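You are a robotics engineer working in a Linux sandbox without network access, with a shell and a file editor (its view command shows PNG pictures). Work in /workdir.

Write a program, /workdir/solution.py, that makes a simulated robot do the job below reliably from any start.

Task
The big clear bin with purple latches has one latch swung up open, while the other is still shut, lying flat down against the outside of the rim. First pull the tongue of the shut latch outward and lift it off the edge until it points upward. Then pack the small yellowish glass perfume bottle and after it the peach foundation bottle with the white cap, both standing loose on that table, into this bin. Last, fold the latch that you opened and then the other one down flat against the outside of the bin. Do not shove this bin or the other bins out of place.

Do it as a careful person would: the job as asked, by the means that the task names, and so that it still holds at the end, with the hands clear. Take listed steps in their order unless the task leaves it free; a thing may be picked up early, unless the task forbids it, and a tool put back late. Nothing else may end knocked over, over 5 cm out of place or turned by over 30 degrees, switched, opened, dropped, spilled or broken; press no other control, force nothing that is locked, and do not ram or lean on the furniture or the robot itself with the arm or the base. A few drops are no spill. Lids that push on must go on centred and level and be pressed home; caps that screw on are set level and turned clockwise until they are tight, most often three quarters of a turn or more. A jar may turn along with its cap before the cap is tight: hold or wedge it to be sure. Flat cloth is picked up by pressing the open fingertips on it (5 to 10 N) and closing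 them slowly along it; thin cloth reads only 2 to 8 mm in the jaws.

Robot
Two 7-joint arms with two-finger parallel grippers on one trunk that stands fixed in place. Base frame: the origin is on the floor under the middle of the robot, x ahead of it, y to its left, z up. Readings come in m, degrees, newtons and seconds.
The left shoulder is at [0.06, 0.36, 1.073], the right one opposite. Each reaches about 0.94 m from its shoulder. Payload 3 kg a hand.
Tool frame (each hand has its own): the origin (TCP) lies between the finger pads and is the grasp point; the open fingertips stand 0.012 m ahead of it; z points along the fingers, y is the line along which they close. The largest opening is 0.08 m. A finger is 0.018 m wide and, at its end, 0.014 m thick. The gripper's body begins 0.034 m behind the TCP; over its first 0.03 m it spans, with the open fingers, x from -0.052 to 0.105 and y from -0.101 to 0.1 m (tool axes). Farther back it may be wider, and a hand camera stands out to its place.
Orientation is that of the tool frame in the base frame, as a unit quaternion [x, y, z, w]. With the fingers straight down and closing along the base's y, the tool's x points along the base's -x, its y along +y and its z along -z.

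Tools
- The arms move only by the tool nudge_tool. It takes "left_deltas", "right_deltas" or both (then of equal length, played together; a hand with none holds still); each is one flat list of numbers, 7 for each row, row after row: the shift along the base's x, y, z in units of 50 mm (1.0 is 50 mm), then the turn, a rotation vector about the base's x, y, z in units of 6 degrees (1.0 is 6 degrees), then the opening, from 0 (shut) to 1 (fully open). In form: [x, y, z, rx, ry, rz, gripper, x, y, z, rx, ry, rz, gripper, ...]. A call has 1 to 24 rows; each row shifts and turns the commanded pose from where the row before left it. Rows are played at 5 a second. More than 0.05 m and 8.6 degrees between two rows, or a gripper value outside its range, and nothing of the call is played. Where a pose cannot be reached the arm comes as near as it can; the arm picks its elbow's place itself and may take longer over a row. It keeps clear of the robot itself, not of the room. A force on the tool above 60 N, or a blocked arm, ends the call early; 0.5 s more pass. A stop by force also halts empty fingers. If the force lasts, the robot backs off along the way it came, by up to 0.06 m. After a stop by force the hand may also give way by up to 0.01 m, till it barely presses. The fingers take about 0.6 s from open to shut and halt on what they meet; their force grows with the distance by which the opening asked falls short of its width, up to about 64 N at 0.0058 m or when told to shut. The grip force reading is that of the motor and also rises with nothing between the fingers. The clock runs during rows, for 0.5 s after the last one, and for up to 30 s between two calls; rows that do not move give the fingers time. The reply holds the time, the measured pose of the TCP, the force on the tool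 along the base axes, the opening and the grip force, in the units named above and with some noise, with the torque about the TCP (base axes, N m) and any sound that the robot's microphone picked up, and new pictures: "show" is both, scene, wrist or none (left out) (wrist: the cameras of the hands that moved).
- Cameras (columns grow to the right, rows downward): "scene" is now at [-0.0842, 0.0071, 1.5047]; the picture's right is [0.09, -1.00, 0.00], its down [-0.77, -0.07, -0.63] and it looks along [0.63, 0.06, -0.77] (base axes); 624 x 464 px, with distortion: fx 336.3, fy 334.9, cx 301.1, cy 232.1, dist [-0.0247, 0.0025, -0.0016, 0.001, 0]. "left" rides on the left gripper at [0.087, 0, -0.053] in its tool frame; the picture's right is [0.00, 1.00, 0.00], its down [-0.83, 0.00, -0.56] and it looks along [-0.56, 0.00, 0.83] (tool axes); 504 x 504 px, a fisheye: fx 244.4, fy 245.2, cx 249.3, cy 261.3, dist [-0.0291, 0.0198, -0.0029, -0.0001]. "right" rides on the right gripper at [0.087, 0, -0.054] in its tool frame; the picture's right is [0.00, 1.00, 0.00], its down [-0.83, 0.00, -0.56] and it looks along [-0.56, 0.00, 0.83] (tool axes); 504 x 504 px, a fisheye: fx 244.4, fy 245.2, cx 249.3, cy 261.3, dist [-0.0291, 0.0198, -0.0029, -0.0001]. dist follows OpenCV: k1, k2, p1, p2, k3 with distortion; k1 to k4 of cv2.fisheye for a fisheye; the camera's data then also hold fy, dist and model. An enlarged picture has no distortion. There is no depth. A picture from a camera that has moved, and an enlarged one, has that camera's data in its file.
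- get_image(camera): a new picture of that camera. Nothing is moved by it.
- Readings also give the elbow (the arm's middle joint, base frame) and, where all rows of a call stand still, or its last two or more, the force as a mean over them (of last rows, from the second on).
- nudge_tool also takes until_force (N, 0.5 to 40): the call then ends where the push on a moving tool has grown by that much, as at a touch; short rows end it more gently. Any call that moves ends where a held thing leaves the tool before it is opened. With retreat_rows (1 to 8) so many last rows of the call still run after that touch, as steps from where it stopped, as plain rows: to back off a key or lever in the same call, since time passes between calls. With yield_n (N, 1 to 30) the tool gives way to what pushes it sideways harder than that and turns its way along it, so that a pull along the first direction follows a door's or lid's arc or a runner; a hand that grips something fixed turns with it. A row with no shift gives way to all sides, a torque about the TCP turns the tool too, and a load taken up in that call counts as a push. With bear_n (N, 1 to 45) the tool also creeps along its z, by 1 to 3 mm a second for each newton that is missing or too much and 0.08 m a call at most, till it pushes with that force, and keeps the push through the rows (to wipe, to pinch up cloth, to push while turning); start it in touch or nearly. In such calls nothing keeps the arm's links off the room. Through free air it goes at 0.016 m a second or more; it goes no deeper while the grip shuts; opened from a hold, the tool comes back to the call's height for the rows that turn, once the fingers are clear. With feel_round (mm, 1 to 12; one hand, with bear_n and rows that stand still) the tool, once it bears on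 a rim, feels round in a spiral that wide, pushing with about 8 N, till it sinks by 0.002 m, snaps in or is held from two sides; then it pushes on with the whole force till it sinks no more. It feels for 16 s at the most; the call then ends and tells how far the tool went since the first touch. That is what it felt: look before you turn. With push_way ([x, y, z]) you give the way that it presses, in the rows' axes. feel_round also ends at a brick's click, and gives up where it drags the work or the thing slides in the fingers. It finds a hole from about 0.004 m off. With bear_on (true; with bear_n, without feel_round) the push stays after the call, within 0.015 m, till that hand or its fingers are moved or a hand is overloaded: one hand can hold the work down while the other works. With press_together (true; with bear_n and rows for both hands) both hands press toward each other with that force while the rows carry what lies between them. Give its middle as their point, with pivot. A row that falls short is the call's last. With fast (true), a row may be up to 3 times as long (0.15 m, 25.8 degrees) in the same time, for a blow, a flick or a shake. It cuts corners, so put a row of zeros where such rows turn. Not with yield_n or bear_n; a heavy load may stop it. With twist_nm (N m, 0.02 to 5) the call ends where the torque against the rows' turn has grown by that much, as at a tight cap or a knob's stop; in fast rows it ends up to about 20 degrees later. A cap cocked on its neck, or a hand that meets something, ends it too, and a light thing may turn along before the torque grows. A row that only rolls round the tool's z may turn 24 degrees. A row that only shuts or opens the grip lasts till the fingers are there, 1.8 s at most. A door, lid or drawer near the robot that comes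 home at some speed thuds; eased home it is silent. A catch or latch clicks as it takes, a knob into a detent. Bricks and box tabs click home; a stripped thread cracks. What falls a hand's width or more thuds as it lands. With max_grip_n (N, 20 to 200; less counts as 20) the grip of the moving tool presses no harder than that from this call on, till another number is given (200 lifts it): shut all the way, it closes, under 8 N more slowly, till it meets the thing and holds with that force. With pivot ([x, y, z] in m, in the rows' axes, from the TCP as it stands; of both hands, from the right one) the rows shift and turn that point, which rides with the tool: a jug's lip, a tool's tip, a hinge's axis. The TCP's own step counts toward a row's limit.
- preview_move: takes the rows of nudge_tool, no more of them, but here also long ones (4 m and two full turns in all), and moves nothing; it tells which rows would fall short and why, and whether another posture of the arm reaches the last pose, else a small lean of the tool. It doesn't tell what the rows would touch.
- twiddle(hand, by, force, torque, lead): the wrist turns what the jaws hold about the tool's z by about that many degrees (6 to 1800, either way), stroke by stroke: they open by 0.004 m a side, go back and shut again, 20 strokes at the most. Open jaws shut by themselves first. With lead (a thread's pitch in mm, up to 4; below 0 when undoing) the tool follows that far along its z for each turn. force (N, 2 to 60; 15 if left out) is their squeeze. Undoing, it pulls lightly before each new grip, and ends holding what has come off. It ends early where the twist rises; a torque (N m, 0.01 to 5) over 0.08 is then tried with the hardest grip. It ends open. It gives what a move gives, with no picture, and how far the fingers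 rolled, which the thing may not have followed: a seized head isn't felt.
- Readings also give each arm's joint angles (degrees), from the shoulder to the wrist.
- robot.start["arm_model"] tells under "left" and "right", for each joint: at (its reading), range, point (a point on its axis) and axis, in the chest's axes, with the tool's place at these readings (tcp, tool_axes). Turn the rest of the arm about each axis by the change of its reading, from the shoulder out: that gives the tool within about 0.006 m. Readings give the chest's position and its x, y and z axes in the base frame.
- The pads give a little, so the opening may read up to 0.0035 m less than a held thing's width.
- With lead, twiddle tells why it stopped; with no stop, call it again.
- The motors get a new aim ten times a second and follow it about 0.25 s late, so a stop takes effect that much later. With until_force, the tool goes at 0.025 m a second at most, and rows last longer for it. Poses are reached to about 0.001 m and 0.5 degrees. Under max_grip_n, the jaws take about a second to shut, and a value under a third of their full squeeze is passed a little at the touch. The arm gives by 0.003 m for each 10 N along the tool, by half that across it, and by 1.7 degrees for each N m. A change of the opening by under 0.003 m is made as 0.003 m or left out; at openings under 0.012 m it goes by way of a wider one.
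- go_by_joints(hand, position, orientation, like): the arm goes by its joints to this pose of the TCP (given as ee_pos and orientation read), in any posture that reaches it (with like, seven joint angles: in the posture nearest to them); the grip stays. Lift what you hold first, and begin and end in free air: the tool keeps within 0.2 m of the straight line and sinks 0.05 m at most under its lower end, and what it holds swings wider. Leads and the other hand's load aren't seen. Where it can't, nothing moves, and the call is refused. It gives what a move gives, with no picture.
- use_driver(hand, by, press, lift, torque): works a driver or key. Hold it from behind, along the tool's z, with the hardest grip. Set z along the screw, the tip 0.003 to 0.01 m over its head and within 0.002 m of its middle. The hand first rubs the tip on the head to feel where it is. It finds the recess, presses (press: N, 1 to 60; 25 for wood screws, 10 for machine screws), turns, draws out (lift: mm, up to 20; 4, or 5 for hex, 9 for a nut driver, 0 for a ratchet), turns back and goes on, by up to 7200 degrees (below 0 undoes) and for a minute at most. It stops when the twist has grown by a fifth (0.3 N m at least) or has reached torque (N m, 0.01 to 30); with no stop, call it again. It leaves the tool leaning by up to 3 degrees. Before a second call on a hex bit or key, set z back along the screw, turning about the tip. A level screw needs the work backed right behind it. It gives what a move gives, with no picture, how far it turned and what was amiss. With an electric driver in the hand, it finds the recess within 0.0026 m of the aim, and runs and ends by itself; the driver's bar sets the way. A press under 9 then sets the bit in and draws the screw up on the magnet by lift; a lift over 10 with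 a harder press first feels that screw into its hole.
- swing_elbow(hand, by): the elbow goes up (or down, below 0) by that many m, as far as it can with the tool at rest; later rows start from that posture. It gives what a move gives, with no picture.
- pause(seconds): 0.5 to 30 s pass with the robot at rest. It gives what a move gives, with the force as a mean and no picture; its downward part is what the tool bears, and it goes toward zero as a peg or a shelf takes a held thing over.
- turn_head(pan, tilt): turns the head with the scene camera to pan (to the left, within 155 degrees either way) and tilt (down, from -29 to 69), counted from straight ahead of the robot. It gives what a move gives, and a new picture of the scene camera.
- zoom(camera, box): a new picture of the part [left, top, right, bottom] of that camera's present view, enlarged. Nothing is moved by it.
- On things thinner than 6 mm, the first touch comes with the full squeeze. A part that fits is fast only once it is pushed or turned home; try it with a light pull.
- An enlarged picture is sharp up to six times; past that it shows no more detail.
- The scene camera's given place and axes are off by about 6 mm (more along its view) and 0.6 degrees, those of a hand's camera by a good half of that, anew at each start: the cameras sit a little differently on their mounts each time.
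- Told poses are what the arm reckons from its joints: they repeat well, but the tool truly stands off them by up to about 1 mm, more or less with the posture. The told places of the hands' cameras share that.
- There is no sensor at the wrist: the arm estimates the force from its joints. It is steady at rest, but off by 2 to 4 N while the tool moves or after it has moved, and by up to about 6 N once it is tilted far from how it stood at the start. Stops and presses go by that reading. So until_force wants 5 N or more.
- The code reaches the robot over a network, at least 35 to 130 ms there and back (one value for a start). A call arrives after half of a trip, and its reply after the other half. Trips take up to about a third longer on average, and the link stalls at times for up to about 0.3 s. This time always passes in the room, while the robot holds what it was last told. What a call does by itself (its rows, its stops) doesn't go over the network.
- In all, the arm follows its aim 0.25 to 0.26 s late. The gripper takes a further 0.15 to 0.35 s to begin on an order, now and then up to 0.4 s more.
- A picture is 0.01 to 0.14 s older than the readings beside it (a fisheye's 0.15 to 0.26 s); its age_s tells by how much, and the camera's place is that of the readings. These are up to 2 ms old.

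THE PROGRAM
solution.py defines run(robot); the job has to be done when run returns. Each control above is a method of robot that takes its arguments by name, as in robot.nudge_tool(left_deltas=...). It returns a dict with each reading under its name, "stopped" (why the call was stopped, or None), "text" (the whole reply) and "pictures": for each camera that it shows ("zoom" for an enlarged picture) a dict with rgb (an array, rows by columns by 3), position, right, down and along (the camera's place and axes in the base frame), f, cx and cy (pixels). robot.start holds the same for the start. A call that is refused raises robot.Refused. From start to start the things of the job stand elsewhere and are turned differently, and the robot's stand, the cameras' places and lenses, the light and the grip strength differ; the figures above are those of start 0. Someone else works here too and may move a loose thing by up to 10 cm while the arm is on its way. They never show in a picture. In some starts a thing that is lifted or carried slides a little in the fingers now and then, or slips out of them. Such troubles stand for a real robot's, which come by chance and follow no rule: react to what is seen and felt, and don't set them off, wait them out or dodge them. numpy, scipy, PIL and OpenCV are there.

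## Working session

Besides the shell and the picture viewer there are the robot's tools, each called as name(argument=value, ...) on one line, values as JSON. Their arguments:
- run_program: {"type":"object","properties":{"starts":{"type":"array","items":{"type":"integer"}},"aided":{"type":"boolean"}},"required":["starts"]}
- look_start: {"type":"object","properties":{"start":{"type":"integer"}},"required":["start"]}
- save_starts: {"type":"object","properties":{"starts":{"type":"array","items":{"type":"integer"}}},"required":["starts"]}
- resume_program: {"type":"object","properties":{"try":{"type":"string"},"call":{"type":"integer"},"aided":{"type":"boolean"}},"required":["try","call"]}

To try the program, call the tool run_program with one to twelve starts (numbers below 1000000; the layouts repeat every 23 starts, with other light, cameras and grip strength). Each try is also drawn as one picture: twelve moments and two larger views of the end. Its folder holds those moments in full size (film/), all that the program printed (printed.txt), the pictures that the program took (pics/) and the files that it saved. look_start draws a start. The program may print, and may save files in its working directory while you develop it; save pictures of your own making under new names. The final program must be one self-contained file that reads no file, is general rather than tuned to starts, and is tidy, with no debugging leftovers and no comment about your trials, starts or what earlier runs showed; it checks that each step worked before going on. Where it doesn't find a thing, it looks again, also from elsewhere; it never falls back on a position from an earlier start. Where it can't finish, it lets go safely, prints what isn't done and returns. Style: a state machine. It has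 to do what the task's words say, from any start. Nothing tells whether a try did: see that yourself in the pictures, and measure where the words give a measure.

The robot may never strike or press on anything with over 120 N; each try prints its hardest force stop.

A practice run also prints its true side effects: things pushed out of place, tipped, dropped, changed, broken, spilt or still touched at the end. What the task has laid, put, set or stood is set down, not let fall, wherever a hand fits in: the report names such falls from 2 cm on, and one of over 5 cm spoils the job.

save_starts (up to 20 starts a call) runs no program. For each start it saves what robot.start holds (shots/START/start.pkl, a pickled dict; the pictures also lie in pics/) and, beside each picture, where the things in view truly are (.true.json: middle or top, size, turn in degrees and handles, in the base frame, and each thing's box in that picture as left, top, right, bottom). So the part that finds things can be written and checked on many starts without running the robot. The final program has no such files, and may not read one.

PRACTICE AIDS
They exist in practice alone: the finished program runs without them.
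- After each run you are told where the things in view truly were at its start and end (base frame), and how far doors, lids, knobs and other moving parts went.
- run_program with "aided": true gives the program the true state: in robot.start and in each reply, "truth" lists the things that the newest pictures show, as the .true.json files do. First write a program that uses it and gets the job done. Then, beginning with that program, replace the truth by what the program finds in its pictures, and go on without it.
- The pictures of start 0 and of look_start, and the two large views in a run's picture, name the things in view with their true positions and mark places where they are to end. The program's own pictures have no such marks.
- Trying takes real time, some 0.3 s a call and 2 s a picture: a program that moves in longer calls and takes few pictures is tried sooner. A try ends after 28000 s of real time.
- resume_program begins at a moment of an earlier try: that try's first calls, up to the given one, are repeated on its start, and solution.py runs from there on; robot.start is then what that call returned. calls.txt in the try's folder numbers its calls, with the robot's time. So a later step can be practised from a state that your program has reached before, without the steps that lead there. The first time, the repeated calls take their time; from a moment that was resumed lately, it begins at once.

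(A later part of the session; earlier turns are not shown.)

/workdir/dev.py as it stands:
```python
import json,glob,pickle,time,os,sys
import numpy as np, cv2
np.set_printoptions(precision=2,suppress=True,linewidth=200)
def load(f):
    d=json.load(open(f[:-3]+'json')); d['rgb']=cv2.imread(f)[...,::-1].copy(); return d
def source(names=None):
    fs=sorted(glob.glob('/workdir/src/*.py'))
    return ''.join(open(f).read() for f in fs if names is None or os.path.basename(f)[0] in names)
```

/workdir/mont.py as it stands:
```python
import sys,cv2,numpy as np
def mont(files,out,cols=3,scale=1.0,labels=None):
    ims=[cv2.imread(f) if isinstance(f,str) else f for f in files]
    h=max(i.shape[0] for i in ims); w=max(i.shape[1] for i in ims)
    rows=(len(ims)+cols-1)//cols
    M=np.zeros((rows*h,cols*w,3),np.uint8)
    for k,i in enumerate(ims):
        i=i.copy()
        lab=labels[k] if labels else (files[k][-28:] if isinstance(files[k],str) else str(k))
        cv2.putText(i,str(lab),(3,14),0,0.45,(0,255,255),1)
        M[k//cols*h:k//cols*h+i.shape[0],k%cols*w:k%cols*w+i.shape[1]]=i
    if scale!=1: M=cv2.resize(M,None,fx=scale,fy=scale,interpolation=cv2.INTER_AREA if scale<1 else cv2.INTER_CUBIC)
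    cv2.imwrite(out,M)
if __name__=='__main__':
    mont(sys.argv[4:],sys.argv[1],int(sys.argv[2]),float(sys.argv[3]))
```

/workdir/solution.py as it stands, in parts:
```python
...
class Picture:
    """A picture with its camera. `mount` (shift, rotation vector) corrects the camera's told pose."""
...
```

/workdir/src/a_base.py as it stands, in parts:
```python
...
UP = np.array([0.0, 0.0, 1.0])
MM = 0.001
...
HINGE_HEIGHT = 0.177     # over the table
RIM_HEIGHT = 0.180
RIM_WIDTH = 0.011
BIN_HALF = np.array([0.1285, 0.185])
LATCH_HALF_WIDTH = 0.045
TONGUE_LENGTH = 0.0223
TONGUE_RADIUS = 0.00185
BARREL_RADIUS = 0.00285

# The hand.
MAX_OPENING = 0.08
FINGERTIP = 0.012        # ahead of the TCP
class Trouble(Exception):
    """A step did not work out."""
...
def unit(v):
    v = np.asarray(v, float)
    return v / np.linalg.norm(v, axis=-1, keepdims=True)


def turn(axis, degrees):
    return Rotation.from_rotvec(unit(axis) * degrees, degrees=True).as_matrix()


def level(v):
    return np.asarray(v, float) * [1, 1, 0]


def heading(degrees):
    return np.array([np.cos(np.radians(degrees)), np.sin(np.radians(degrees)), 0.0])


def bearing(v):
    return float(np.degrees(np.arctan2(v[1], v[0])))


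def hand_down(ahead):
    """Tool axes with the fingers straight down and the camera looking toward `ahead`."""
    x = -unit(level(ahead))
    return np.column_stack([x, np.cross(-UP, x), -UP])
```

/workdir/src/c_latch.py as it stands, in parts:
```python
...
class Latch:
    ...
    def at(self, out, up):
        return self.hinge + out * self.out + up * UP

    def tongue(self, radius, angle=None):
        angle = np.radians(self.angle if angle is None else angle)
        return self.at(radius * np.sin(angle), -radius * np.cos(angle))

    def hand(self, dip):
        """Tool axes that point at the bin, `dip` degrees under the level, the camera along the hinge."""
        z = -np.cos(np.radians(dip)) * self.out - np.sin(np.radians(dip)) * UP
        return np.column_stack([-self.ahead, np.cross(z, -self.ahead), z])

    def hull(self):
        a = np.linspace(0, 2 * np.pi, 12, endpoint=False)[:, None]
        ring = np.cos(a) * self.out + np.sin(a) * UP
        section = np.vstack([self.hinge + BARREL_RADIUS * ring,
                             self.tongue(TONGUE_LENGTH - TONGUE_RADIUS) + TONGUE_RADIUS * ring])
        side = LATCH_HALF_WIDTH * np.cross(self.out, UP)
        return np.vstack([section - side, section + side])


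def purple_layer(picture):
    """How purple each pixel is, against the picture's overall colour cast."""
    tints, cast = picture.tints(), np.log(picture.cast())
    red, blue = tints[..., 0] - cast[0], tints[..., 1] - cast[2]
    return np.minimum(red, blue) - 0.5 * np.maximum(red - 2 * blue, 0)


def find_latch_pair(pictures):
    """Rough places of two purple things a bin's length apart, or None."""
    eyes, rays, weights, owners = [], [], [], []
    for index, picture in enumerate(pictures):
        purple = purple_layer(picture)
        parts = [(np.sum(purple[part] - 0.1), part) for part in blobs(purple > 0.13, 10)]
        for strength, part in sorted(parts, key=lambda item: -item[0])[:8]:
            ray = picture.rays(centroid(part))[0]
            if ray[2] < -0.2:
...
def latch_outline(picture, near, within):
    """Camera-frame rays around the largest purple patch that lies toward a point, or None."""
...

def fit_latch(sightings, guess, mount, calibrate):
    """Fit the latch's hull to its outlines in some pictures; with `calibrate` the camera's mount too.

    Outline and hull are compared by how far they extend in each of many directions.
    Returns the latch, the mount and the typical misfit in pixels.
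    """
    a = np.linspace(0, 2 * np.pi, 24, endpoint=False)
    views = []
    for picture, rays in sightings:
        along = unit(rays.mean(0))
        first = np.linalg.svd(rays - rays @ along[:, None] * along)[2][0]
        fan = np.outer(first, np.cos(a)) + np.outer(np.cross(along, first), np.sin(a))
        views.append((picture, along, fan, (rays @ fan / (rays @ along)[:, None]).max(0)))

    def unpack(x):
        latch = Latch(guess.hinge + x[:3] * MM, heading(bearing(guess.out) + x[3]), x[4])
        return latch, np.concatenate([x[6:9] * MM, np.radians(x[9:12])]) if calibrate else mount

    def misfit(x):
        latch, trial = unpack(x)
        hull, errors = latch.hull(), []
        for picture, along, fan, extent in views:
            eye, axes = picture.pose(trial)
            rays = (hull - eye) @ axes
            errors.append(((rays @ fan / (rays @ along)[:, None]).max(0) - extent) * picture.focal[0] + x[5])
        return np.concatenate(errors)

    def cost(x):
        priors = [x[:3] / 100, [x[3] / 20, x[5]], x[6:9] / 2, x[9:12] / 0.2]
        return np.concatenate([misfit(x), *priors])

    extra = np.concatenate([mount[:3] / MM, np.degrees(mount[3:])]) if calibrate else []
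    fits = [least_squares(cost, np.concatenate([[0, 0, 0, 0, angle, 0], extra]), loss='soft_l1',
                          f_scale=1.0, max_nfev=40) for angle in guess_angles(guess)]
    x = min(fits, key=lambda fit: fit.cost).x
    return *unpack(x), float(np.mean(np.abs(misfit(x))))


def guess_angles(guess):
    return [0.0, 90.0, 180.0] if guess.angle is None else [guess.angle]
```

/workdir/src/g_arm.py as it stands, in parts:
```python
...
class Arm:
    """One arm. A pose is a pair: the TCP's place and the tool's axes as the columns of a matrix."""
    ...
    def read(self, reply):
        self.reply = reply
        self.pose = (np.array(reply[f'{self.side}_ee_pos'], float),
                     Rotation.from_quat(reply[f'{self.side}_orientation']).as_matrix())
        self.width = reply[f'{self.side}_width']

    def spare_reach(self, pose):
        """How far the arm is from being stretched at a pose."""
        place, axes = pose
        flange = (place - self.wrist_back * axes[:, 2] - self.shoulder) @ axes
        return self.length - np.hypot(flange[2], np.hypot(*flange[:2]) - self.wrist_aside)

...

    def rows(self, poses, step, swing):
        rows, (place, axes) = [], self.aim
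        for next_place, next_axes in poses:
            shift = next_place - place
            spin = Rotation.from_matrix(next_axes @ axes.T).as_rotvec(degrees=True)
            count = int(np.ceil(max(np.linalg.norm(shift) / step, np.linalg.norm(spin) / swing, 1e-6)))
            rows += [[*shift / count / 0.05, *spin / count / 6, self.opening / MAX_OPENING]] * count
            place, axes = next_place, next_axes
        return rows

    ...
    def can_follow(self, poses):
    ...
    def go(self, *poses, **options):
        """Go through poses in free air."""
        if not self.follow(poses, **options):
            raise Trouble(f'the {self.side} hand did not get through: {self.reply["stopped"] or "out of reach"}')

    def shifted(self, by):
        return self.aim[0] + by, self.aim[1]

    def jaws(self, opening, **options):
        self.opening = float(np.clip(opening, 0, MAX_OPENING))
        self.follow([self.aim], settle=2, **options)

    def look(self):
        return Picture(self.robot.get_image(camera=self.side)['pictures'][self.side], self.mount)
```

```bash
cd /workdir && python3 - <<'EOF'
p='src/c_latch.py'; s=open(p).read()
old=s[s.index("    def hull(self):"):s.index("def purple_layer")]
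new='''    def view(self, dip, swing):
        """A pose that shows the latch; `swing` turns the camera to the outside of the bin."""
        axes = turn(np.cross(-self.ahead, self.out), swing) @ self.hand(dip)
        return self.hinge - 0.075 * axes[:, 2] + 0.06 * np.cos(np.radians(dip)) * UP, axes

    def pinch(self, angle):
        """The pose with one pad under the tongue's end, at that angle, and the other behind the rim."""
        behind_rim = self.at(-0.015, RIM_HEIGHT - HINGE_HEIGHT)
        across = behind_rim - self.tongue(TONGUE_LENGTH, angle)
        dip = np.arctan2(-across @ self.out, across[2]) - np.arcsin(PINCH_DEPTH / np.linalg.norm(across))
        axes = self.hand(np.degrees(dip))
        return behind_rim - axes[:, 1] * (across @ axes[:, 1]) / 2 - FINGERTIP * axes[:, 2], axes

    def finger_at(self, out, up, dip, opening):
        """The pose that puts the end of the outer finger's pad so many mm from the hinge."""
        axes = self.hand(dip)
        inward = axes[:, 1] * np.sign(axes[:, 1] @ (UP - self.out))
        return self.at(out * MM, up * MM) + inward * opening / 2 - FINGERTIP * axes[:, 2], axes

    def hull(self):
        a = np.linspace(0, 2 * np.pi, 12, endpoint=False)[:, None]
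        ring = np.cos(a) * self.out + np.sin(a) * UP
        section = np.vstack([self.hinge + BARREL_RADIUS * ring,
                             self.tongue(TONGUE_LENGTH - TONGUE_RADIUS) + TONGUE_RADIUS * ring])
        side = LATCH_HALF_WIDTH * np.cross(self.out, UP)
        return np.vstack([section - side, section + side])


'''
s=s.replace(old,new); open(p,'w').write(s)
p='src/a_base.py'; s=open(p).read()
s=s.replace("BARREL_RADIUS = 0.00285\n","BARREL_RADIUS = 0.00285\nPINCH_DEPTH = 0.0055     # how far from the fingertip the tongue's end lies on the pad\n"); open(p,'w').write(s)
p='src/g_arm.py'; s=open(p).read()
s=s.replace('''    def rows(self, poses''','''    def within_reach(self, pose):
        """The pose, drawn toward the shoulder as far as need be."""
        place, axes = pose
        for _ in range(4):
            lack = 0.03 - self.spare_reach((place, axes))
            place = place + max(lack, 0) * unit(level(self.shoulder - place))
        return place, axes

    def rows(self, poses''')
open(p,'w').write(s)
EOF
cat > e9.py <<'EOF'

np.set_printoptions(precision=1,suppress=True,linewidth=200)
def run(robot):
    T=robot.start['truth']
    Ls=sorted([t for t in T if 'latch' in t['name']],key=lambda t:t['now'])
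    a,b=[np.array(t['pivot']) for t in Ls]; v=unit(b-a)
    A={s:Arm(robot,s) for s in ['left','right']}
    def park(arm): arm.go(arm.shifted(max(0,1.05-arm.aim[0][2])*UP),(np.array([0.3,0.62*np.sign(arm.shoulder[1]),1.22]),hand_down([1,0,0])))
    def tr(arm,L,tag):
        d=robot.get_image(camera=arm.side)
        ts=[t for t in d['truth'] if 'latch' in t['name'] and np.linalg.norm(np.array(t['pivot'])-L.hinge)<0.1]
        ref=a if np.linalg.norm(L.hinge-a)<0.1 else b
        txt=arm.reply['text']; snd=txt[txt.find('sound'):][:40] if 'sound' in txt else ''
        print(' ',tag,[(t['now'],(np.array(t['pivot'])-ref)*1000) for t in ts],'w %.1f'%(arm.width*1000),np.array(arm.reply[arm.side+'_force']),snd)
    def measure(arm,L,views,cal):
        S=[]
        for dip,sw in views:
            pose=arm.within_reach(L.view(dip,sw))
            if not arm.can_follow([pose]): print('cannot view',dip,sw); continue
            arm.go(pose,settle=2); p=arm.look(); r=latch_outline(p,L.hinge,0.08)
            if r is not None: S.append((p,r))
        L,arm.mount,e=fit_latch(S,replace(L,angle=None),arm.mount,cal)
        ref=a if np.linalg.norm(L.hinge-a)<0.1 else b
        d=(L.hinge-ref)*1000
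        print(arm.side,len(S),'out %.1f up %.1f ang %.1f e %.2f'%(d@L.out,d[2],L.angle,e))
        return L
    FULL=[(90,40),(85,10),(60,-10),(55,30),(30,20),(30,-25)]; QUICK=[(90,40),(70,0)]
    pair=find_latch_pair([Picture(d) for d in robot.start['pictures'].values()])
    pa,pb=sorted(pair,key=lambda p:np.linalg.norm(p-a)); o=unit(level(pa-pb))
    La,Lb=Latch(pa,o,None),Latch(pb,-o,None)
    for m in A.values(): park(m)
    best=lambda L:max(A.values(),key=lambda m:m.spare_reach((L.hinge,L.hand(90))))
    arm=best(Lb); Lb=measure(arm,Lb,FULL,True); park(arm)
    arm=A['right']; La=measure(arm,La,FULL,True)
    La.out=unit(level(La.hinge-Lb.hinge)); Lb.out=-La.out
    L=replace(La,hinge=La.hinge-0.015*La.ahead)
    p0,R0=L.pinch(0)
    arm.opening=0.044
    arm.go((p0-0.05*R0[:,2]+0.05*UP,R0),(p0-0.04*R0[:,2],R0))
    arm.go((p0,R0),step=0.01,settle=2)
    arm.jaws(0,max_grip_n=45); tr(arm,L,'pinched')
    for lo,hi in [(0,10),(10,25),(25,50),(50,65),(65,80)]:
        arm.go(*[L.pinch(f) for f in np.linspace(lo,hi,5)[1:]],step=0.002,swing=2,settle=1); tr(arm,L,hi)
    arm.jaws(0.08); tr(arm,L,'let go')
    F=lambda s,h:L.finger_at(s,h,30,0.08)
    arm.go(F(30,-24),step=0.01)
    for path in [[(14,-20),(14,-12),(16,-6)],[(16,2),(13,9)],[(8,13),(1.8,15)]]:
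        arm.go(*[F(*q) for q in path],step=0.004,settle=1); tr(arm,L,path[-1])
    arm.go(F(30,30),step=0.02); tr(arm,L,'away')
    La=measure(arm,La,QUICK,False)
    for L0 in [La,Lb]:
        if best(L0) is not arm: park(arm)
        arm=best(L0); arm.jaws(0.08)
        L1=measure(arm,L0,QUICK,False); L1.out=L0.out
        L=replace(L1,hinge=L1.hinge-0.01*L1.ahead)
        arm.opening=0.034
        F=lambda s,h:L.finger_at(s,h,90,0.034)
        arm.go(F(-24,45)); arm.go(F(-24,10),step=0.01)
        for path in [[(-2,10)],[(6,6),(12,2)],[(14,-5),(12.5,-10),(11,-15)],[(11.4,-26)]]:
            arm.go(*[F(*q) for q in path],step=0.004,settle=1); tr(arm,L,path[-1])
        for w in [0.026,0.02,0.0]:
            arm.jaws(w,max_grip_n=45); tr(arm,L,w)
        arm.jaws(0.034); tr(arm,L,'let go')
        arm.go(F(11.4,50),step=0.02); arm.jaws(0.08)
        measure(arm,L1,QUICK,False)
    park(arm)
EOF
cat src/[abcg]*.py e9.py > solution.py
```

```text
(no output)
```

run_program(starts=[3,12], aided=true)

```text
start 3: the program ran to its end; ended at 152 s after 138 calls; force stops 0; side effects: none; picture: runs/011_start3/film.png
truly, at the start (base frame, m): purple bin latch middle [0.719, 0.103, 0.901], turned to 0.0 degrees (shut 0.0, open 180.0); slim perfume bottle middle [0.655, -0.178, 0.778], turned -2.0 degrees; brow kit bin middle [0.719, 0.291, 0.823], turned 0.0 degrees; peach foundation bottle middle [0.648, -0.33, 0.792], turned -46.0 degrees; purple bin latch middle [0.72, 0.479, 0.918], turned to 180.0 degrees (shut 0.0, open 180.0)
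truly, at the end (base frame, m): purple bin latch middle [0.718, 0.102, 0.901], turned to 0.0 degrees (shut 0.0, open 180.0); slim perfume bottle middle [0.655, -0.178, 0.778], turned -2.0 degrees; brow kit bin middle [0.719, 0.29, 0.823], turned 0.0 degrees; peach foundation bottle middle [0.648, -0.33, 0.792], turned -46.0 degrees; purple bin latch middle [0.719, 0.478, 0.901], turned to 0.0 degrees (shut 0.0, open 180.0); wand concealer bag middle [0.119, 0.82, 0.902], turned 13.0 degrees; wand concealer bag middle [0.114, 0.818, 0.866], turned 104.0 degrees
truly, parts that move: purple bin latch turns from 0 (shut) to 180 (open) degrees: 0 at the start, 0 to 180 on the way, 14.6 at the end; purple bin latch turns from 0 (shut) to 180 (open) degrees: 180 at the start, 180 to 180 on the way, 180 at the end; purple bin latch turns from 0 (shut) to 180 (open) degrees: -0 at the start, -0 to -0 on the way, -0 at the end; purple bin latch turns from 0 (shut) to 180 (open) degrees: 180 at the start, 180 to 180 on the way, 180 at the end; purple bin latch turns from 0 (shut) to 180 (open) degrees: 8.8 at the start, 8.8 to 45.5 on the way, 45.5 at the end; purple bin latch turns from 0 (shut) to 180 (open) degrees: 22 at the start, 22 to 73.3 on the way, 73.3 at the end; purple bin latch turns from 0 (shut) to 180 (open) degrees: 59.5 at the start, 59.5 to 59.5 on the way, 59.5 at the end; purple bin latch turns from 0 (shut) to 180 (open) degrees: 5.1 at the start, 5.1 to 5.1 on the way, 5.1 at the end
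left 6 out 0.5 up 0.4 ang 181.0 e 2.42
right 6 out -1.2 up -0.6 ang 1.6 e 0.28
  pinched [(-0.0, array([0., 1., 1.]))] w 28.1 [-1.   1.7  0.2] 
  10 [(8.8, array([0., 0., 2.]))] w 29.4 [-1.6  2.4 -2.6] 
  25 [(22.0, array([0., 1., 2.]))] w 31.4 [-0.8  0.2 -1.7] 
  50 [(45.5, array([0., 0., 2.]))] w 33.7 [-1.3  0.5 -2.2] 
  65 [(59.5, array([0., 1., 3.]))] w 34.7 [-0.4 -0.6 -2.1] 
  80 [(73.3, array([0., 1., 2.]))] w 35.0 [ 0.9 -0.6 -3.8] 
  let go [(79.4, array([0., 0., 0.]))] w 79.9 [ 0.1 -0.2  0.7] 
  (16, -6) [(93.4, array([0., 0., 0.]))] w 79.9 [-1.4  1.5 -1. ] 
  (13, 9) [(134.5, array([0., 0., 0.]))] w 79.9 [-1.7  1.7  0.6] 
  (1.8, 15) [(180.0, array([0., 0., 0.]))] w 79.9 [-1.1 -2.1 -0.2] 
  away [(180.0, array([0., 0., 0.]))] w 79.9 [-0.1  2.9  0.7] 
right 2 out -0.7 up 0.9 ang 181.0 e 0.55
left 2 out -0.9 up -4.6 ang 178.9 e 0.59
  (-2, 10) [(98.1, array([0., 0., 0.]))] w 34.0 [1.8 2.  0.9] 
  (12, 2) [(63.3, array([0., 0., 0.]))] w 34.0 [-0.2  1.9 -0.1] 
  (11, -15) [(25.1, array([0., 0., 0.]))] w 34.0 [0.3 0.2 1.6] 
  (11.4, -26) [(25.1, array([0., 0., 0.]))] w 34.0 [-0.9  0.7  1.1] 
  0.026 [(14.6, array([0., 0., 0.]))] w 26.1 [-0.7  0.5  1.6] 
  0.02 [(5.1, array([-1.,  1.,  0.]))] w 18.5 [-0.7  2.1  1.1] 
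  0.0 [(-0.0, array([-1., -1.,  0.]))] w 16.5 [ 0.  -0.2  0.8] 
  let go [(0.0, array([-1., -1.,  0.]))] w 34.3 [-0.4 -0.1  0.8] 
left 2 out 1.0 up -1.2 ang 0.1 e 0.32
left 2 out -1.0 up -0.9 ang 180.8 e 0.34
  (-2, 10) [(117.6, array([-1., -1.,  0.]))] w 34.0 [ 0.1 -1.1  0.7] 
  (12, 2) [(82.4, array([-1., -1.,  0.]))] w 34.0 [1.1 0.  0.7] 
  (11, -15) [(26.0, array([-1., -1.,  0.]))] w 34.0 [ 0.7 -0.4  1.5] 
  (11.4, -26) [(21.9, array([-1., -1.,  0.]))] w 34.0 [-0.4  0.5  1. ] 
  0.026 [(12.0, array([-1., -1.,  0.]))] w 26.1 [-0.4  0.2  1. ] 
  0.02 [(7.8, array([-1., -2.,  0.]))] w 19.5 [-0.8 -1.6  1.3] 
  0.0 [(-0.0, array([-1., -1.,  0.]))] w 16.2 [-0.8  0.1  1.1] 
  let go [(0.0, array([-1., -1.,  0.]))] w 34.3 [-0.6 -0.1  1.1] 
left 2 out -1.1 up 0.4 ang -0.3 e 0.60

start 12: the program ran to its end; ended at 151 s after 138 calls; force stops 0; side effects: none; picture: runs/011_start12/film.png
truly, at the start (base frame, m): purple bin latch middle [0.757, 0.0, 0.915], turned to 0.0 degrees (shut 0.0, open 180.0); slim perfume bottle middle [0.621, -0.497, 0.792], turned 75.0 degrees; brow kit bin middle [0.768, 0.187, 0.837], turned -4.0 degrees; peach foundation bottle middle [0.719, -0.408, 0.806], turned -81.0 degrees; purple bin latch middle [0.78, 0.375, 0.932], turned to 180.0 degrees (shut 0.0, open 180.0); cream brow kit middle [0.732, 0.254, 0.793], turned 104.0 degrees; mascara bag middle [0.719, 0.274, 0.769], turned 87.0 degrees; mascara bag middle [0.71, 0.107, 0.805], turned 83.0 degrees; cream brow kit middle [0.802, 0.24, 0.793], turned 108.0 degrees; navy brow kit middle [0.794, 0.091, 0.829], turned 104.0 degrees; mascara bag middle [0.709, 0.109, 0.769], turned 86.0 degrees
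truly, at the end (base frame, m): purple bin latch middle [0.76, 0.014, 0.915], turned to 0.0 degrees (shut 0.0, open 180.0); slim perfume bottle middle [0.621, -0.497, 0.792], turned 75.0 degrees; brow kit bin middle [0.771, 0.202, 0.837], turned -3.0 degrees; peach foundation bottle middle [0.719, -0.408, 0.806], turned -81.0 degrees; purple bin latch middle [0.781, 0.39, 0.915], turned to 0.0 degrees (shut 0.0, open 180.0); wand concealer bag middle [0.455, 0.678, 0.841], turned 159.0 degrees; lip balm bag middle [0.315, 0.637, 0.794], turned 177.0 degrees; wand concealer bag middle [0.321, 0.711, 0.799], turned -92.0 degrees; bagged bin middle [0.244, 0.716, 0.804], turned -4.0 degrees
truly, parts that move: purple bin latch turns from 0 (shut) to 180 (open) degrees: 0 at the start, 0 to 47.2 on the way, 47.2 at the end; purple bin latch turns from 0 (shut) to 180 (open) degrees: 180 at the start, 180 to 180 on the way, 180 at the end; purple bin latch turns from 0 (shut) to 180 (open) degrees: -0 at the start, -0 to 23.2 on the way, 23.2 at the end; purple bin latch turns from 0 (shut) to 180 (open) degrees: 180 at the start, 180 to 180 on the way, 180 at the end; purple bin latch turns from 0 (shut) to 180 (open) degrees: 9.3 at the start, 9.3 to 9.3 on the way, 9.3 at the end; purple bin latch turns from 0 (shut) to 180 (open) degrees: 94.3 at the start, 17.4 to 111.9 on the way, 17.4 at the end; purple bin latch turns from 0 (shut) to 180 (open) degrees: 180 at the start, 180 to 180 on the way, 180 at the end; purple bin latch turns from 0 (shut) to 180 (open) degrees: 0 at the start, 0 to 0 on the way, 0 at the end
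left 6 out 1.1 up 1.3 ang 183.3 e 0.75
right 6 out 0.7 up 0.7 ang 0.6 e 0.63
  pinched [(-0.0, array([1., 1., 0.]))] w 28.4 [ 1.4 -0.6 -2.4] 
  10 [(9.3, array([1., 1., 1.]))] w 30.0 [ 1.2  0.6 -2.9] 
  25 [(23.2, array([1., 1., 0.]))] w 31.6 [ 1.6  0.1 -7.8] 
  50 [(47.2, array([0., 0., 0.]))] w 33.8 [ 0.4  0.1 -7.8] 
  65 [(94.3, array([ 3., 16.,  0.]))] w 7.3 [1.6 1.  3.4] 
  80 [(102.1, array([ 3., 16.,  0.]))] w 7.0 [1.1 4.  1.7] 
  let go [(111.9, array([ 3., 16.,  0.]))] w 79.7 [ 0.8  0.9 -1.1] 
  (16, -6) [(111.9, array([ 3., 16.,  0.]))] w 79.7 [ 2.1  2.6 -2.7] 
  (13, 9) [(111.9, array([ 3., 16.,  0.]))] w 79.7 [ 1.3  1.9 -2.5] 
  (1.8, 15) [(111.9, array([ 3., 16.,  0.]))] w 79.7 [ 1.7  1.8 -1.9] 
  away [(111.9, array([ 3., 16.,  0.]))] w 79.7 [ 1.5  2.4 -3.1] 
right 2 out -16.1 up 0.4 ang 112.8 e 0.37
left 2 out -16.7 up -1.9 ang 111.3 e 0.44
  (-2, 10) [(109.9, array([ 3., 16.,  0.]))] w 34.0 [-2.5 -1.1 -0.8] 
  (12, 2) [(76.5, array([ 3., 16.,  0.]))] w 34.0 [-1.5  1.5 -0.4] 
  (11, -15) [(26.9, array([ 3., 16.,  0.]))] w 34.0 [-3.2 -0.6 -1.6] 
  (11.4, -26) [(26.6, array([ 3., 16.,  0.]))] w 34.0 [-2.4  0.2  0.7] 
  0.026 [(17.4, array([ 3., 16.,  0.]))] w 25.9 [-2.5 -0.4  0.1] 
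  0.02 [(0.0, array([ 3., 15.,  0.]))] w 20.0 [-2.1 -0.2 -0.9] 
  0.0 [(-0.0, array([ 3., 15.,  0.]))] w 16.5 [-1.4  1.2 -0.8] 
  let go [(0.0, array([ 3., 15.,  0.]))] w 34.6 [-2.1 -0.4  0. ] 
left 2 out -15.4 up -1.1 ang 1.1 e 0.27
left 2 out 14.9 up -1.6 ang 181.2 e 0.38
  (-2, 10) [(114.1, array([ 1., 15.,  0.]))] w 33.5 [-3.9 -1.8  0. ] 
  (12, 2) [(75.8, array([ 1., 15.,  0.]))] w 33.5 [-2.2 -2.   0.2] 
  (11, -15) [(24.5, array([ 1., 15.,  0.]))] w 33.5 [-0.6 -1.3  0.3] 
  (11.4, -26) [(20.6, array([ 1., 15.,  0.]))] w 33.5 [-1.3 -1.9 -0.4] 
  0.026 [(11.1, array([ 1., 15.,  0.]))] w 25.7 [-2.1 -1.8 -1.4] 
  0.02 [(8.8, array([ 1., 15.,  0.]))] w 20.3 [-2.4  0.4 -2. ] 
  0.0 [(-0.0, array([ 1., 15.,  0.]))] w 16.5 [-2.5 -3.2 -1. ] 
  let go [(0.0, array([ 1., 15.,  0.]))] w 33.5 [-2.8 -1.9 -0.8] 
left 2 out 14.1 up -0.8 ang 0.8 e 0.48
```

```bash
cd /workdir && python3 mont.py v/a.png 4 0.75 $(ls runs/011_start3/pics/*left.png | sed -n 2,9p); ls runs/011_start3/pics | grep png | head -14
```

```text
000_left.png
000_right.png
000_scene.png
006_left.png
010_left.png
013_left.png
016_left.png
020_left.png
023_left.png
029_right.png
032_right.png
035_right.png
039_right.png
042_right.png
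```

View /workdir/v/a.png

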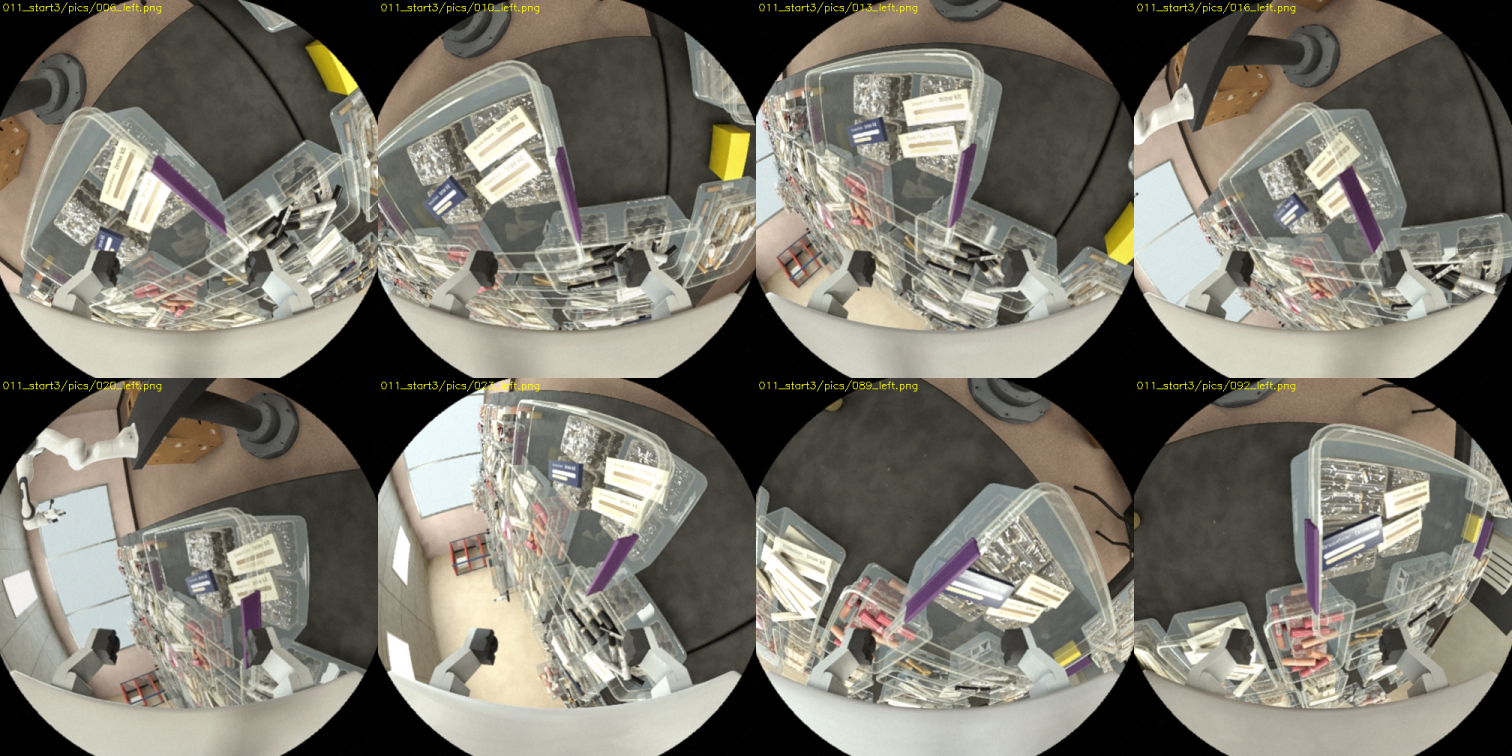

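```bash
cd /workdir && python3 - <<'EOF'
p='src/g_arm.py'; s=open(p).read()
old=s[s.index("    def within_reach(self, pose):"):s.index("    def rows(self, poses")]
new='''    def leaned(self, pose, about):
        """The pose, swung about a point toward the shoulder as far as it takes to reach it."""
        place, axes = pose
        for degrees in range(0, 45, 5):
            swing = turn(np.cross(axes[:, 2], about - self.shoulder), degrees)
            pose = about + swing @ (place - about), swing @ axes
            if self.spare_reach(pose) > 0.025:
                break
        return pose

'''
s=s.replace(old,new); open(p,'w').write(s)

p='src/c_latch.py'; s=open(p).read()
old=s[s.index("    def pinch(self, angle):"):s.index("    def finger_at")]
new='''    def pinch(self, angle, tongue_bite, rim_bite):
        """The pose with one pad under the tongue's end, at that angle, and the other on the rim's inner edge.

        The bites tell how far from the fingertips the two lie on the pads.
        """
        edge = self.at(-RIM_WIDTH, RIM_HEIGHT - HINGE_HEIGHT)
        across = edge - self.tongue(TONGUE_LENGTH, angle)
        slant = np.arcsin((tongue_bite - rim_bite) / np.linalg.norm(across))
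        axes = self.hand(np.degrees(np.arctan2(-across @ self.out, across[2]) - slant))
        return edge - axes[:, 1] * (across @ axes[:, 1]) / 2 + (rim_bite - FINGERTIP) * axes[:, 2], axes

'''
s=s.replace(old,new)
old=s[s.index("def fit_latch"):]
new='''def fit_latch(sightings, guess, mount, calibrate):
    """Fit the latch's hull to its outlines in some pictures; with `calibrate` the camera's mount too.

    Outline and hull are compared by how far they extend in each of many directions.
    Returns the latch, the mount and each picture's typical misfit in pixels.
    """
    a = np.linspace(0, 2 * np.pi, 24, endpoint=False)
    views = []
    for picture, rays in sightings:
        along = unit(rays.mean(0))
        first = np.linalg.svd(rays - rays @ along[:, None] * along)[2][0]
        fan = np.outer(first, np.cos(a)) + np.outer(np.cross(along, first), np.sin(a))
        views.append((picture, along, fan, (rays @ fan / (rays @ along)[:, None]).max(0)))

    def unpack(x):
        latch = Latch(guess.hinge + x[:3] * MM, heading(bearing(guess.out) + x[3]), x[4])
        return latch, np.concatenate([x[6:9] * MM, np.radians(x[9:12])]) if calibrate else mount

    def misfit(x):
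        latch, trial = unpack(x)
        hull, errors = latch.hull(), []
        for picture, along, fan, extent in views:
            eye, axes = picture.pose(trial)
            rays = (hull - eye) @ axes
            errors.append(((rays @ fan / (rays @ along)[:, None]).max(0) - extent) * picture.focal[0] + x[5])
        return np.array(errors)

    def cost(x):
        return np.concatenate([*misfit(x), x[:3] / 100, [x[3] / 20, x[5]], x[6:9] / 2, x[9:12] / 0.2])

    extra = np.concatenate([mount[:3] / MM, np.degrees(mount[3:])]) if calibrate else []
    fits = [least_squares(cost, np.concatenate([[0, 0, 0, 0, angle, 0], extra]), loss='soft_l1', max_nfev=40)
            for angle in (0.0, 90.0, 180.0)]
    x = min(fits, key=lambda fit: fit.cost).x
    return *unpack(x), np.abs(misfit(x)).mean(1)


def measure_latch(pictures, guess, mount, calibrate):
    """The latch and the camera's mount, from those pictures that agree on them."""
    sightings = [(picture, latch_outline(picture, guess.hinge, 0.08)) for picture in pictures]
    sightings = [(picture, rays) for picture, rays in sightings if rays is not None]
    while len(sightings) >= (4 if calibrate else 2):
        latch, fitted, misfits = fit_latch(sightings, guess, mount, calibrate)
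        if misfits.max() < 1.3:
            return latch, fitted
        sightings.pop(int(np.argmax(misfits)))
    raise Trouble('the latch is not seen clearly')
'''
s=s.replace(old,new); open(p,'w').write(s)
p='src/a_base.py'; s=open(p).read()
s=s.replace("PINCH_DEPTH = 0.0055     # how far from the fingertip the tongue's end lies on the pad\n","").replace("RIM_WIDTH = 0.011\n","RIM_WIDTH = 0.014        # from the hinge to the rim's inner edge\n"); open(p,'w').write(s)

s=open('e9.py').read()
old=s[s.index("    def measure(arm"):s.index("        ref=a if np.linalg.norm(L.hinge-a)<0.1 else b\n        d=(L.hinge")]
new='''    def measure(arm,L,views,cal):
        S=[]
        for dip,sw in views:
            pose=arm.leaned(L.view(dip,sw),L.hinge)
            if not arm.can_follow([pose]): print('cannot view',dip,sw); continue
            arm.go(pose,settle=2); S.append(arm.look())
        L,arm.mount=measure_latch(S,L,arm.mount,cal); e=0
'''
s=s.replace(old,new)
old=s[s.index("    p0,R0=L.pinch(0)"):s.index("    arm.jaws(0.08); tr(arm,L,'let go')")]
new='''    p0,R0=L.pinch(0,0.0075,0.003)
    arm.opening=0.044
    arm.go((p0-0.05*R0[:,2]+0.05*UP,R0),(p0-0.04*R0[:,2],R0))
    arm.go((p0,R0),step=0.01,settle=2)
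    arm.jaws(0,max_grip_n=45); tr(arm,L,'pinched')
    for lo,hi in [(0,15),(15,32)]:
        arm.go(*[L.pinch(f,0.0075,0.003) for f in np.linspace(lo,hi,5)[1:]],step=0.002,swing=2,settle=1); tr(arm,L,hi)
    arm.jaws(0.048); tr(arm,L,'open')
    arm.go(L.pinch(32,0.009,0.007),step=0.004,settle=1)
    arm.jaws(0,max_grip_n=25); tr(arm,L,'pinched')
    for lo,hi in [(32,55),(55,75)]:
        arm.go(*[L.pinch(f,0.009,0.007) for f in np.linspace(lo,hi,5)[1:]],step=0.003,swing=3,settle=1); tr(arm,L,hi)
'''
s=s.replace(old,new)
s=s.replace("    for L0 in [La,Lb]:","    return\n    for L0 in [La,Lb]:")
open('e9.py','w').write(s)
EOF
cat src/[abcg]*.py e9.py > solution.py; python3 - <<'EOF'
import sys; sys.path.insert(0,'/workdir')
from dev import *
from mont import mont
ims=[];labs=[]
for s in [1,5,13,22]:
    T,log=pickle.load(open(f'/workdir/runs/010_start{s}/views.pkl','rb'))
    L=[l for l in log if l[1][0]=='table']+[l for l in log if l[1][0]=='bottle' and l[1][1]=='perfume']
    L=(L+L)[:4]
    ims+=[l[2]['rgb'][:420,:,::-1].copy() for l in L]; labs+=[f'{s} {l[1]}' for l in L]
mont(ims,'/workdir/v/a.png',4,0.8,labs)
EOF
```

```text
(no output)
```

run_program(starts=[12,5], aided=true)

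```text
start 12: the program ran to its end; ended at 79 s after 73 calls; force stops 0; side effects: none; picture: runs/012_start12/film.png
truly, at the start (base frame, m): purple bin latch middle [0.757, 0.0, 0.915], turned to 0.0 degrees (shut 0.0, open 180.0); slim perfume bottle middle [0.621, -0.497, 0.792], turned 75.0 degrees; brow kit bin middle [0.768, 0.187, 0.837], turned -4.0 degrees; peach foundation bottle middle [0.719, -0.408, 0.806], turned -81.0 degrees; purple bin latch middle [0.78, 0.375, 0.932], turned to 180.0 degrees (shut 0.0, open 180.0); cream brow kit middle [0.732, 0.254, 0.793], turned 104.0 degrees; mascara bag middle [0.719, 0.274, 0.769], turned 87.0 degrees; mascara bag middle [0.71, 0.107, 0.805], turned 83.0 degrees; cream brow kit middle [0.802, 0.24, 0.793], turned 108.0 degrees; navy brow kit middle [0.794, 0.091, 0.829], turned 104.0 degrees; mascara bag middle [0.709, 0.109, 0.769], turned 86.0 degrees
truly, at the end (base frame, m): purple bin latch middle [0.757, -0.001, 0.932], turned to 172.5 degrees (shut 0.0, open 180.0); slim perfume bottle middle [0.621, -0.497, 0.792], turned 75.0 degrees; brow kit bin middle [0.768, 0.187, 0.837], turned -4.0 degrees; peach foundation bottle middle [0.719, -0.408, 0.806], turned -81.0 degrees; purple bin latch middle [0.78, 0.375, 0.932], turned to 180.0 degrees (shut 0.0, open 180.0); navy brow kit middle [0.794, 0.091, 0.829], turned 104.0 degrees; mascara bag middle [0.817, 0.099, 0.805], turned 87.0 degrees; mascara bag middle [0.711, 0.107, 0.805], turned 83.0 degrees; blush lip balm middle [0.943, 0.039, 0.84], turned -9.0 degrees; blush lip balm middle [0.967, 0.008, 0.84], turned 161.0 degrees; mascara bag middle [0.818, 0.101, 0.769], turned 87.0 degrees; mascara bag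 middle [0.71, 0.109, 0.769], turned 86.0 degrees; lip balm bag middle [0.975, 0.009, 0.81], turned -2.0 degrees; peach lip balm middle [1.002, 0.026, 0.84], turned 4.0 degrees; peach lip balm middle [0.921, 0.034, 0.76], turned -4.0 degrees; white brow kit middle [0.947, -0.189, 0.813], turned 96.0 degrees
truly, parts that move: purple bin latch turns from 0 (shut) to 180 (open) degrees: 0 at the start, 0 to 172.5 on the way, 172.5 at the end; purple bin latch turns from 0 (shut) to 180 (open) degrees: 180 at the start, 180 to 180 on the way, 180 at the end
left 6 out 0.2 up 0.2 ang 181.5 e 0.00
right 6 out 1.8 up -0.7 ang 1.0 e 0.00
  pinched [(0.0, array([0., 0., 0.]))] w 28.6 [ 1.5  0.9 -2.7] 
  15 [(13.8, array([0., 0., 0.]))] w 30.5 [ 3.4  4.5 -2.6] 
  32 [(30.1, array([0., 0., 0.]))] w 32.4 [ 2.9  5.  -0.3] 
  open [(29.7, array([0., 0., 0.]))] w 47.5 [ 1.7  2.7 -1.2] 
  pinched [(28.5, array([0., 0., 0.]))] w 32.7 [1.1 2.9 0.7] 
  55 [(50.8, array([0., 0., 0.]))] w 34.6 [-0.3  5.2  1.2] 
  75 [(69.5, array([0., 0., 0.]))] w 35.4 [0.8 4.6 2.7] 
  let go [(69.3, array([0., 0., 0.]))] w 79.7 [ 0.3  1.3 -1.1] 
  (16, -6) [(90.6, array([0., 0., 0.]))] w 79.7 [ 1.7  1.9 -2.7] 
  (13, 9) [(130.7, array([0., 0., 0.]))] w 79.7 [ 1.5  3.5 -2. ] 
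  (1.8, 15) [(172.5, array([0., 0., 0.]))] w 79.7 [ 1.2  1.1 -2.5] 
  away [(172.5, array([0., 0., 0.]))] w 79.7 [ 1.5  2.2 -2.5] 
right 2 out 2.8 up 1.2 ang 173.9 e 0.00

start 5: the program ran to its end; ended at 78 s after 73 calls; force stops 0; side effects: none; picture: runs/012_start5/film.png
truly, at the start (base frame, m): purple bin latch middle [0.726, 0.125, 0.91], turned to 0.0 degrees (shut 0.0, open 180.0); slim perfume bottle middle [0.792, -0.26, 0.786], turned -115.0 degrees; brow kit bin middle [0.71, 0.313, 0.831], turned 5.0 degrees; peach foundation bottle middle [0.833, -0.167, 0.8], turned 17.0 degrees; purple bin latch middle [0.694, 0.5, 0.927], turned to 180.0 degrees (shut 0.0, open 180.0); cream brow kit middle [0.664, 0.374, 0.787], turned 112.0 degrees; mascara bag middle [0.664, 0.225, 0.799], turned 92.0 degrees; mascara bag middle [0.649, 0.391, 0.763], turned 96.0 degrees; cream brow kit middle [0.736, 0.369, 0.787], turned 116.0 degrees; navy brow kit middle [0.749, 0.221, 0.823], turned 113.0 degrees
truly, at the end (base frame, m): purple bin latch middle [0.725, 0.125, 0.927], turned to 178.3 degrees (shut 0.0, open 180.0); slim perfume bottle middle [0.792, -0.26, 0.786], turned -115.0 degrees; brow kit bin middle [0.71, 0.313, 0.831], turned 5.0 degrees; peach foundation bottle middle [0.833, -0.167, 0.8], turned 17.0 degrees; purple bin latch middle [0.694, 0.5, 0.927], turned to 180.0 degrees (shut 0.0, open 180.0); navy brow kit middle [0.749, 0.221, 0.823], turned 113.0 degrees; mascara bag middle [0.664, 0.225, 0.799], turned 92.0 degrees; mascara bag middle [0.77, 0.232, 0.799], turned 95.0 degrees; blush lip balm middle [0.904, 0.191, 0.834], turned 0.0 degrees; blush lip balm middle [0.932, 0.164, 0.834], turned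 169.0 degrees; mascara bag middle [0.663, 0.226, 0.763], turned 94.0 degrees; mascara bag middle [0.771, 0.234, 0.763], turned 95.0 degrees; lip balm bag middle [0.94, 0.167, 0.805], turned 7.0 degrees; peach lip balm middle [0.965, 0.187, 0.834], turned 13.0 degrees; peach lip balm middle [0.883, 0.183, 0.755], turned 5.0 degrees; white brow kit middle [0.941, -0.034, 0.807], turned 104.0 degrees
truly, parts that move: purple bin latch turns from 0 (shut) to 180 (open) degrees: 0 at the start, 0 to 27.9 on the way, 27.9 at the end; purple bin latch turns from 0 (shut) to 180 (open) degrees: 180 at the start, 180 to 180 on the way, 180 at the end; purple bin latch turns from 0 (shut) to 180 (open) degrees: 29.7 at the start, 29.7 to 178.3 on the way, 178.3 at the end; purple bin latch turns from 0 (shut) to 180 (open) degrees: 27.2 at the start, 27.2 to 27.2 on the way, 27.2 at the end
left 6 out -0.6 up 1.2 ang 180.7 e 0.00
right 6 out -0.5 up -0.6 ang -0.1 e 0.00
  pinched [(-0.0, array([0., 0., 0.]))] w 28.4 [ 0.6 -0.2  0.3] 
  15 [(13.2, array([0., 0., 0.]))] w 30.2 [-0.3 -1.6 -0.8] 
  32 [(29.7, array([-1.,  0.,  0.]))] w 32.5 [-1.1 -1.  -6.9] 
  open [(27.9, array([0., 0., 0.]))] w 48.1 [ 0.4  0.  -1.4] 
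  pinched [(27.2, array([0., 1., 0.]))] w 32.5 [-1.1  0.   0.1] 
  55 [(49.0, array([-1.,  0.,  0.]))] w 34.5 [-1.  -0.8 -1.6] 
  75 [(68.3, array([-1.,  0.,  0.]))] w 35.4 [-1.2 -3.1 -1.7] 
  let go [(68.7, array([-1.,  0.,  0.]))] w 80.0 [ 0.7 -0.4  0.4] 
  (16, -6) [(88.8, array([-1.,  0.,  0.]))] w 80.0 [ 0.  -0.6  0.3] 
  (13, 9) [(134.0, array([-1.,  0.,  0.]))] w 80.0 [-0.2  0.   0.7] 
  (1.8, 15) [(178.3, array([-1.,  0.,  0.]))] w 80.0 [ 0.8  0.  -0.4] 
  away [(178.3, array([-1.,  0.,  0.]))] w 80.0 [-0.9 -0.6 -0.5] 
right 2 out -0.7 up 0.7 ang 178.8 e 0.00
```

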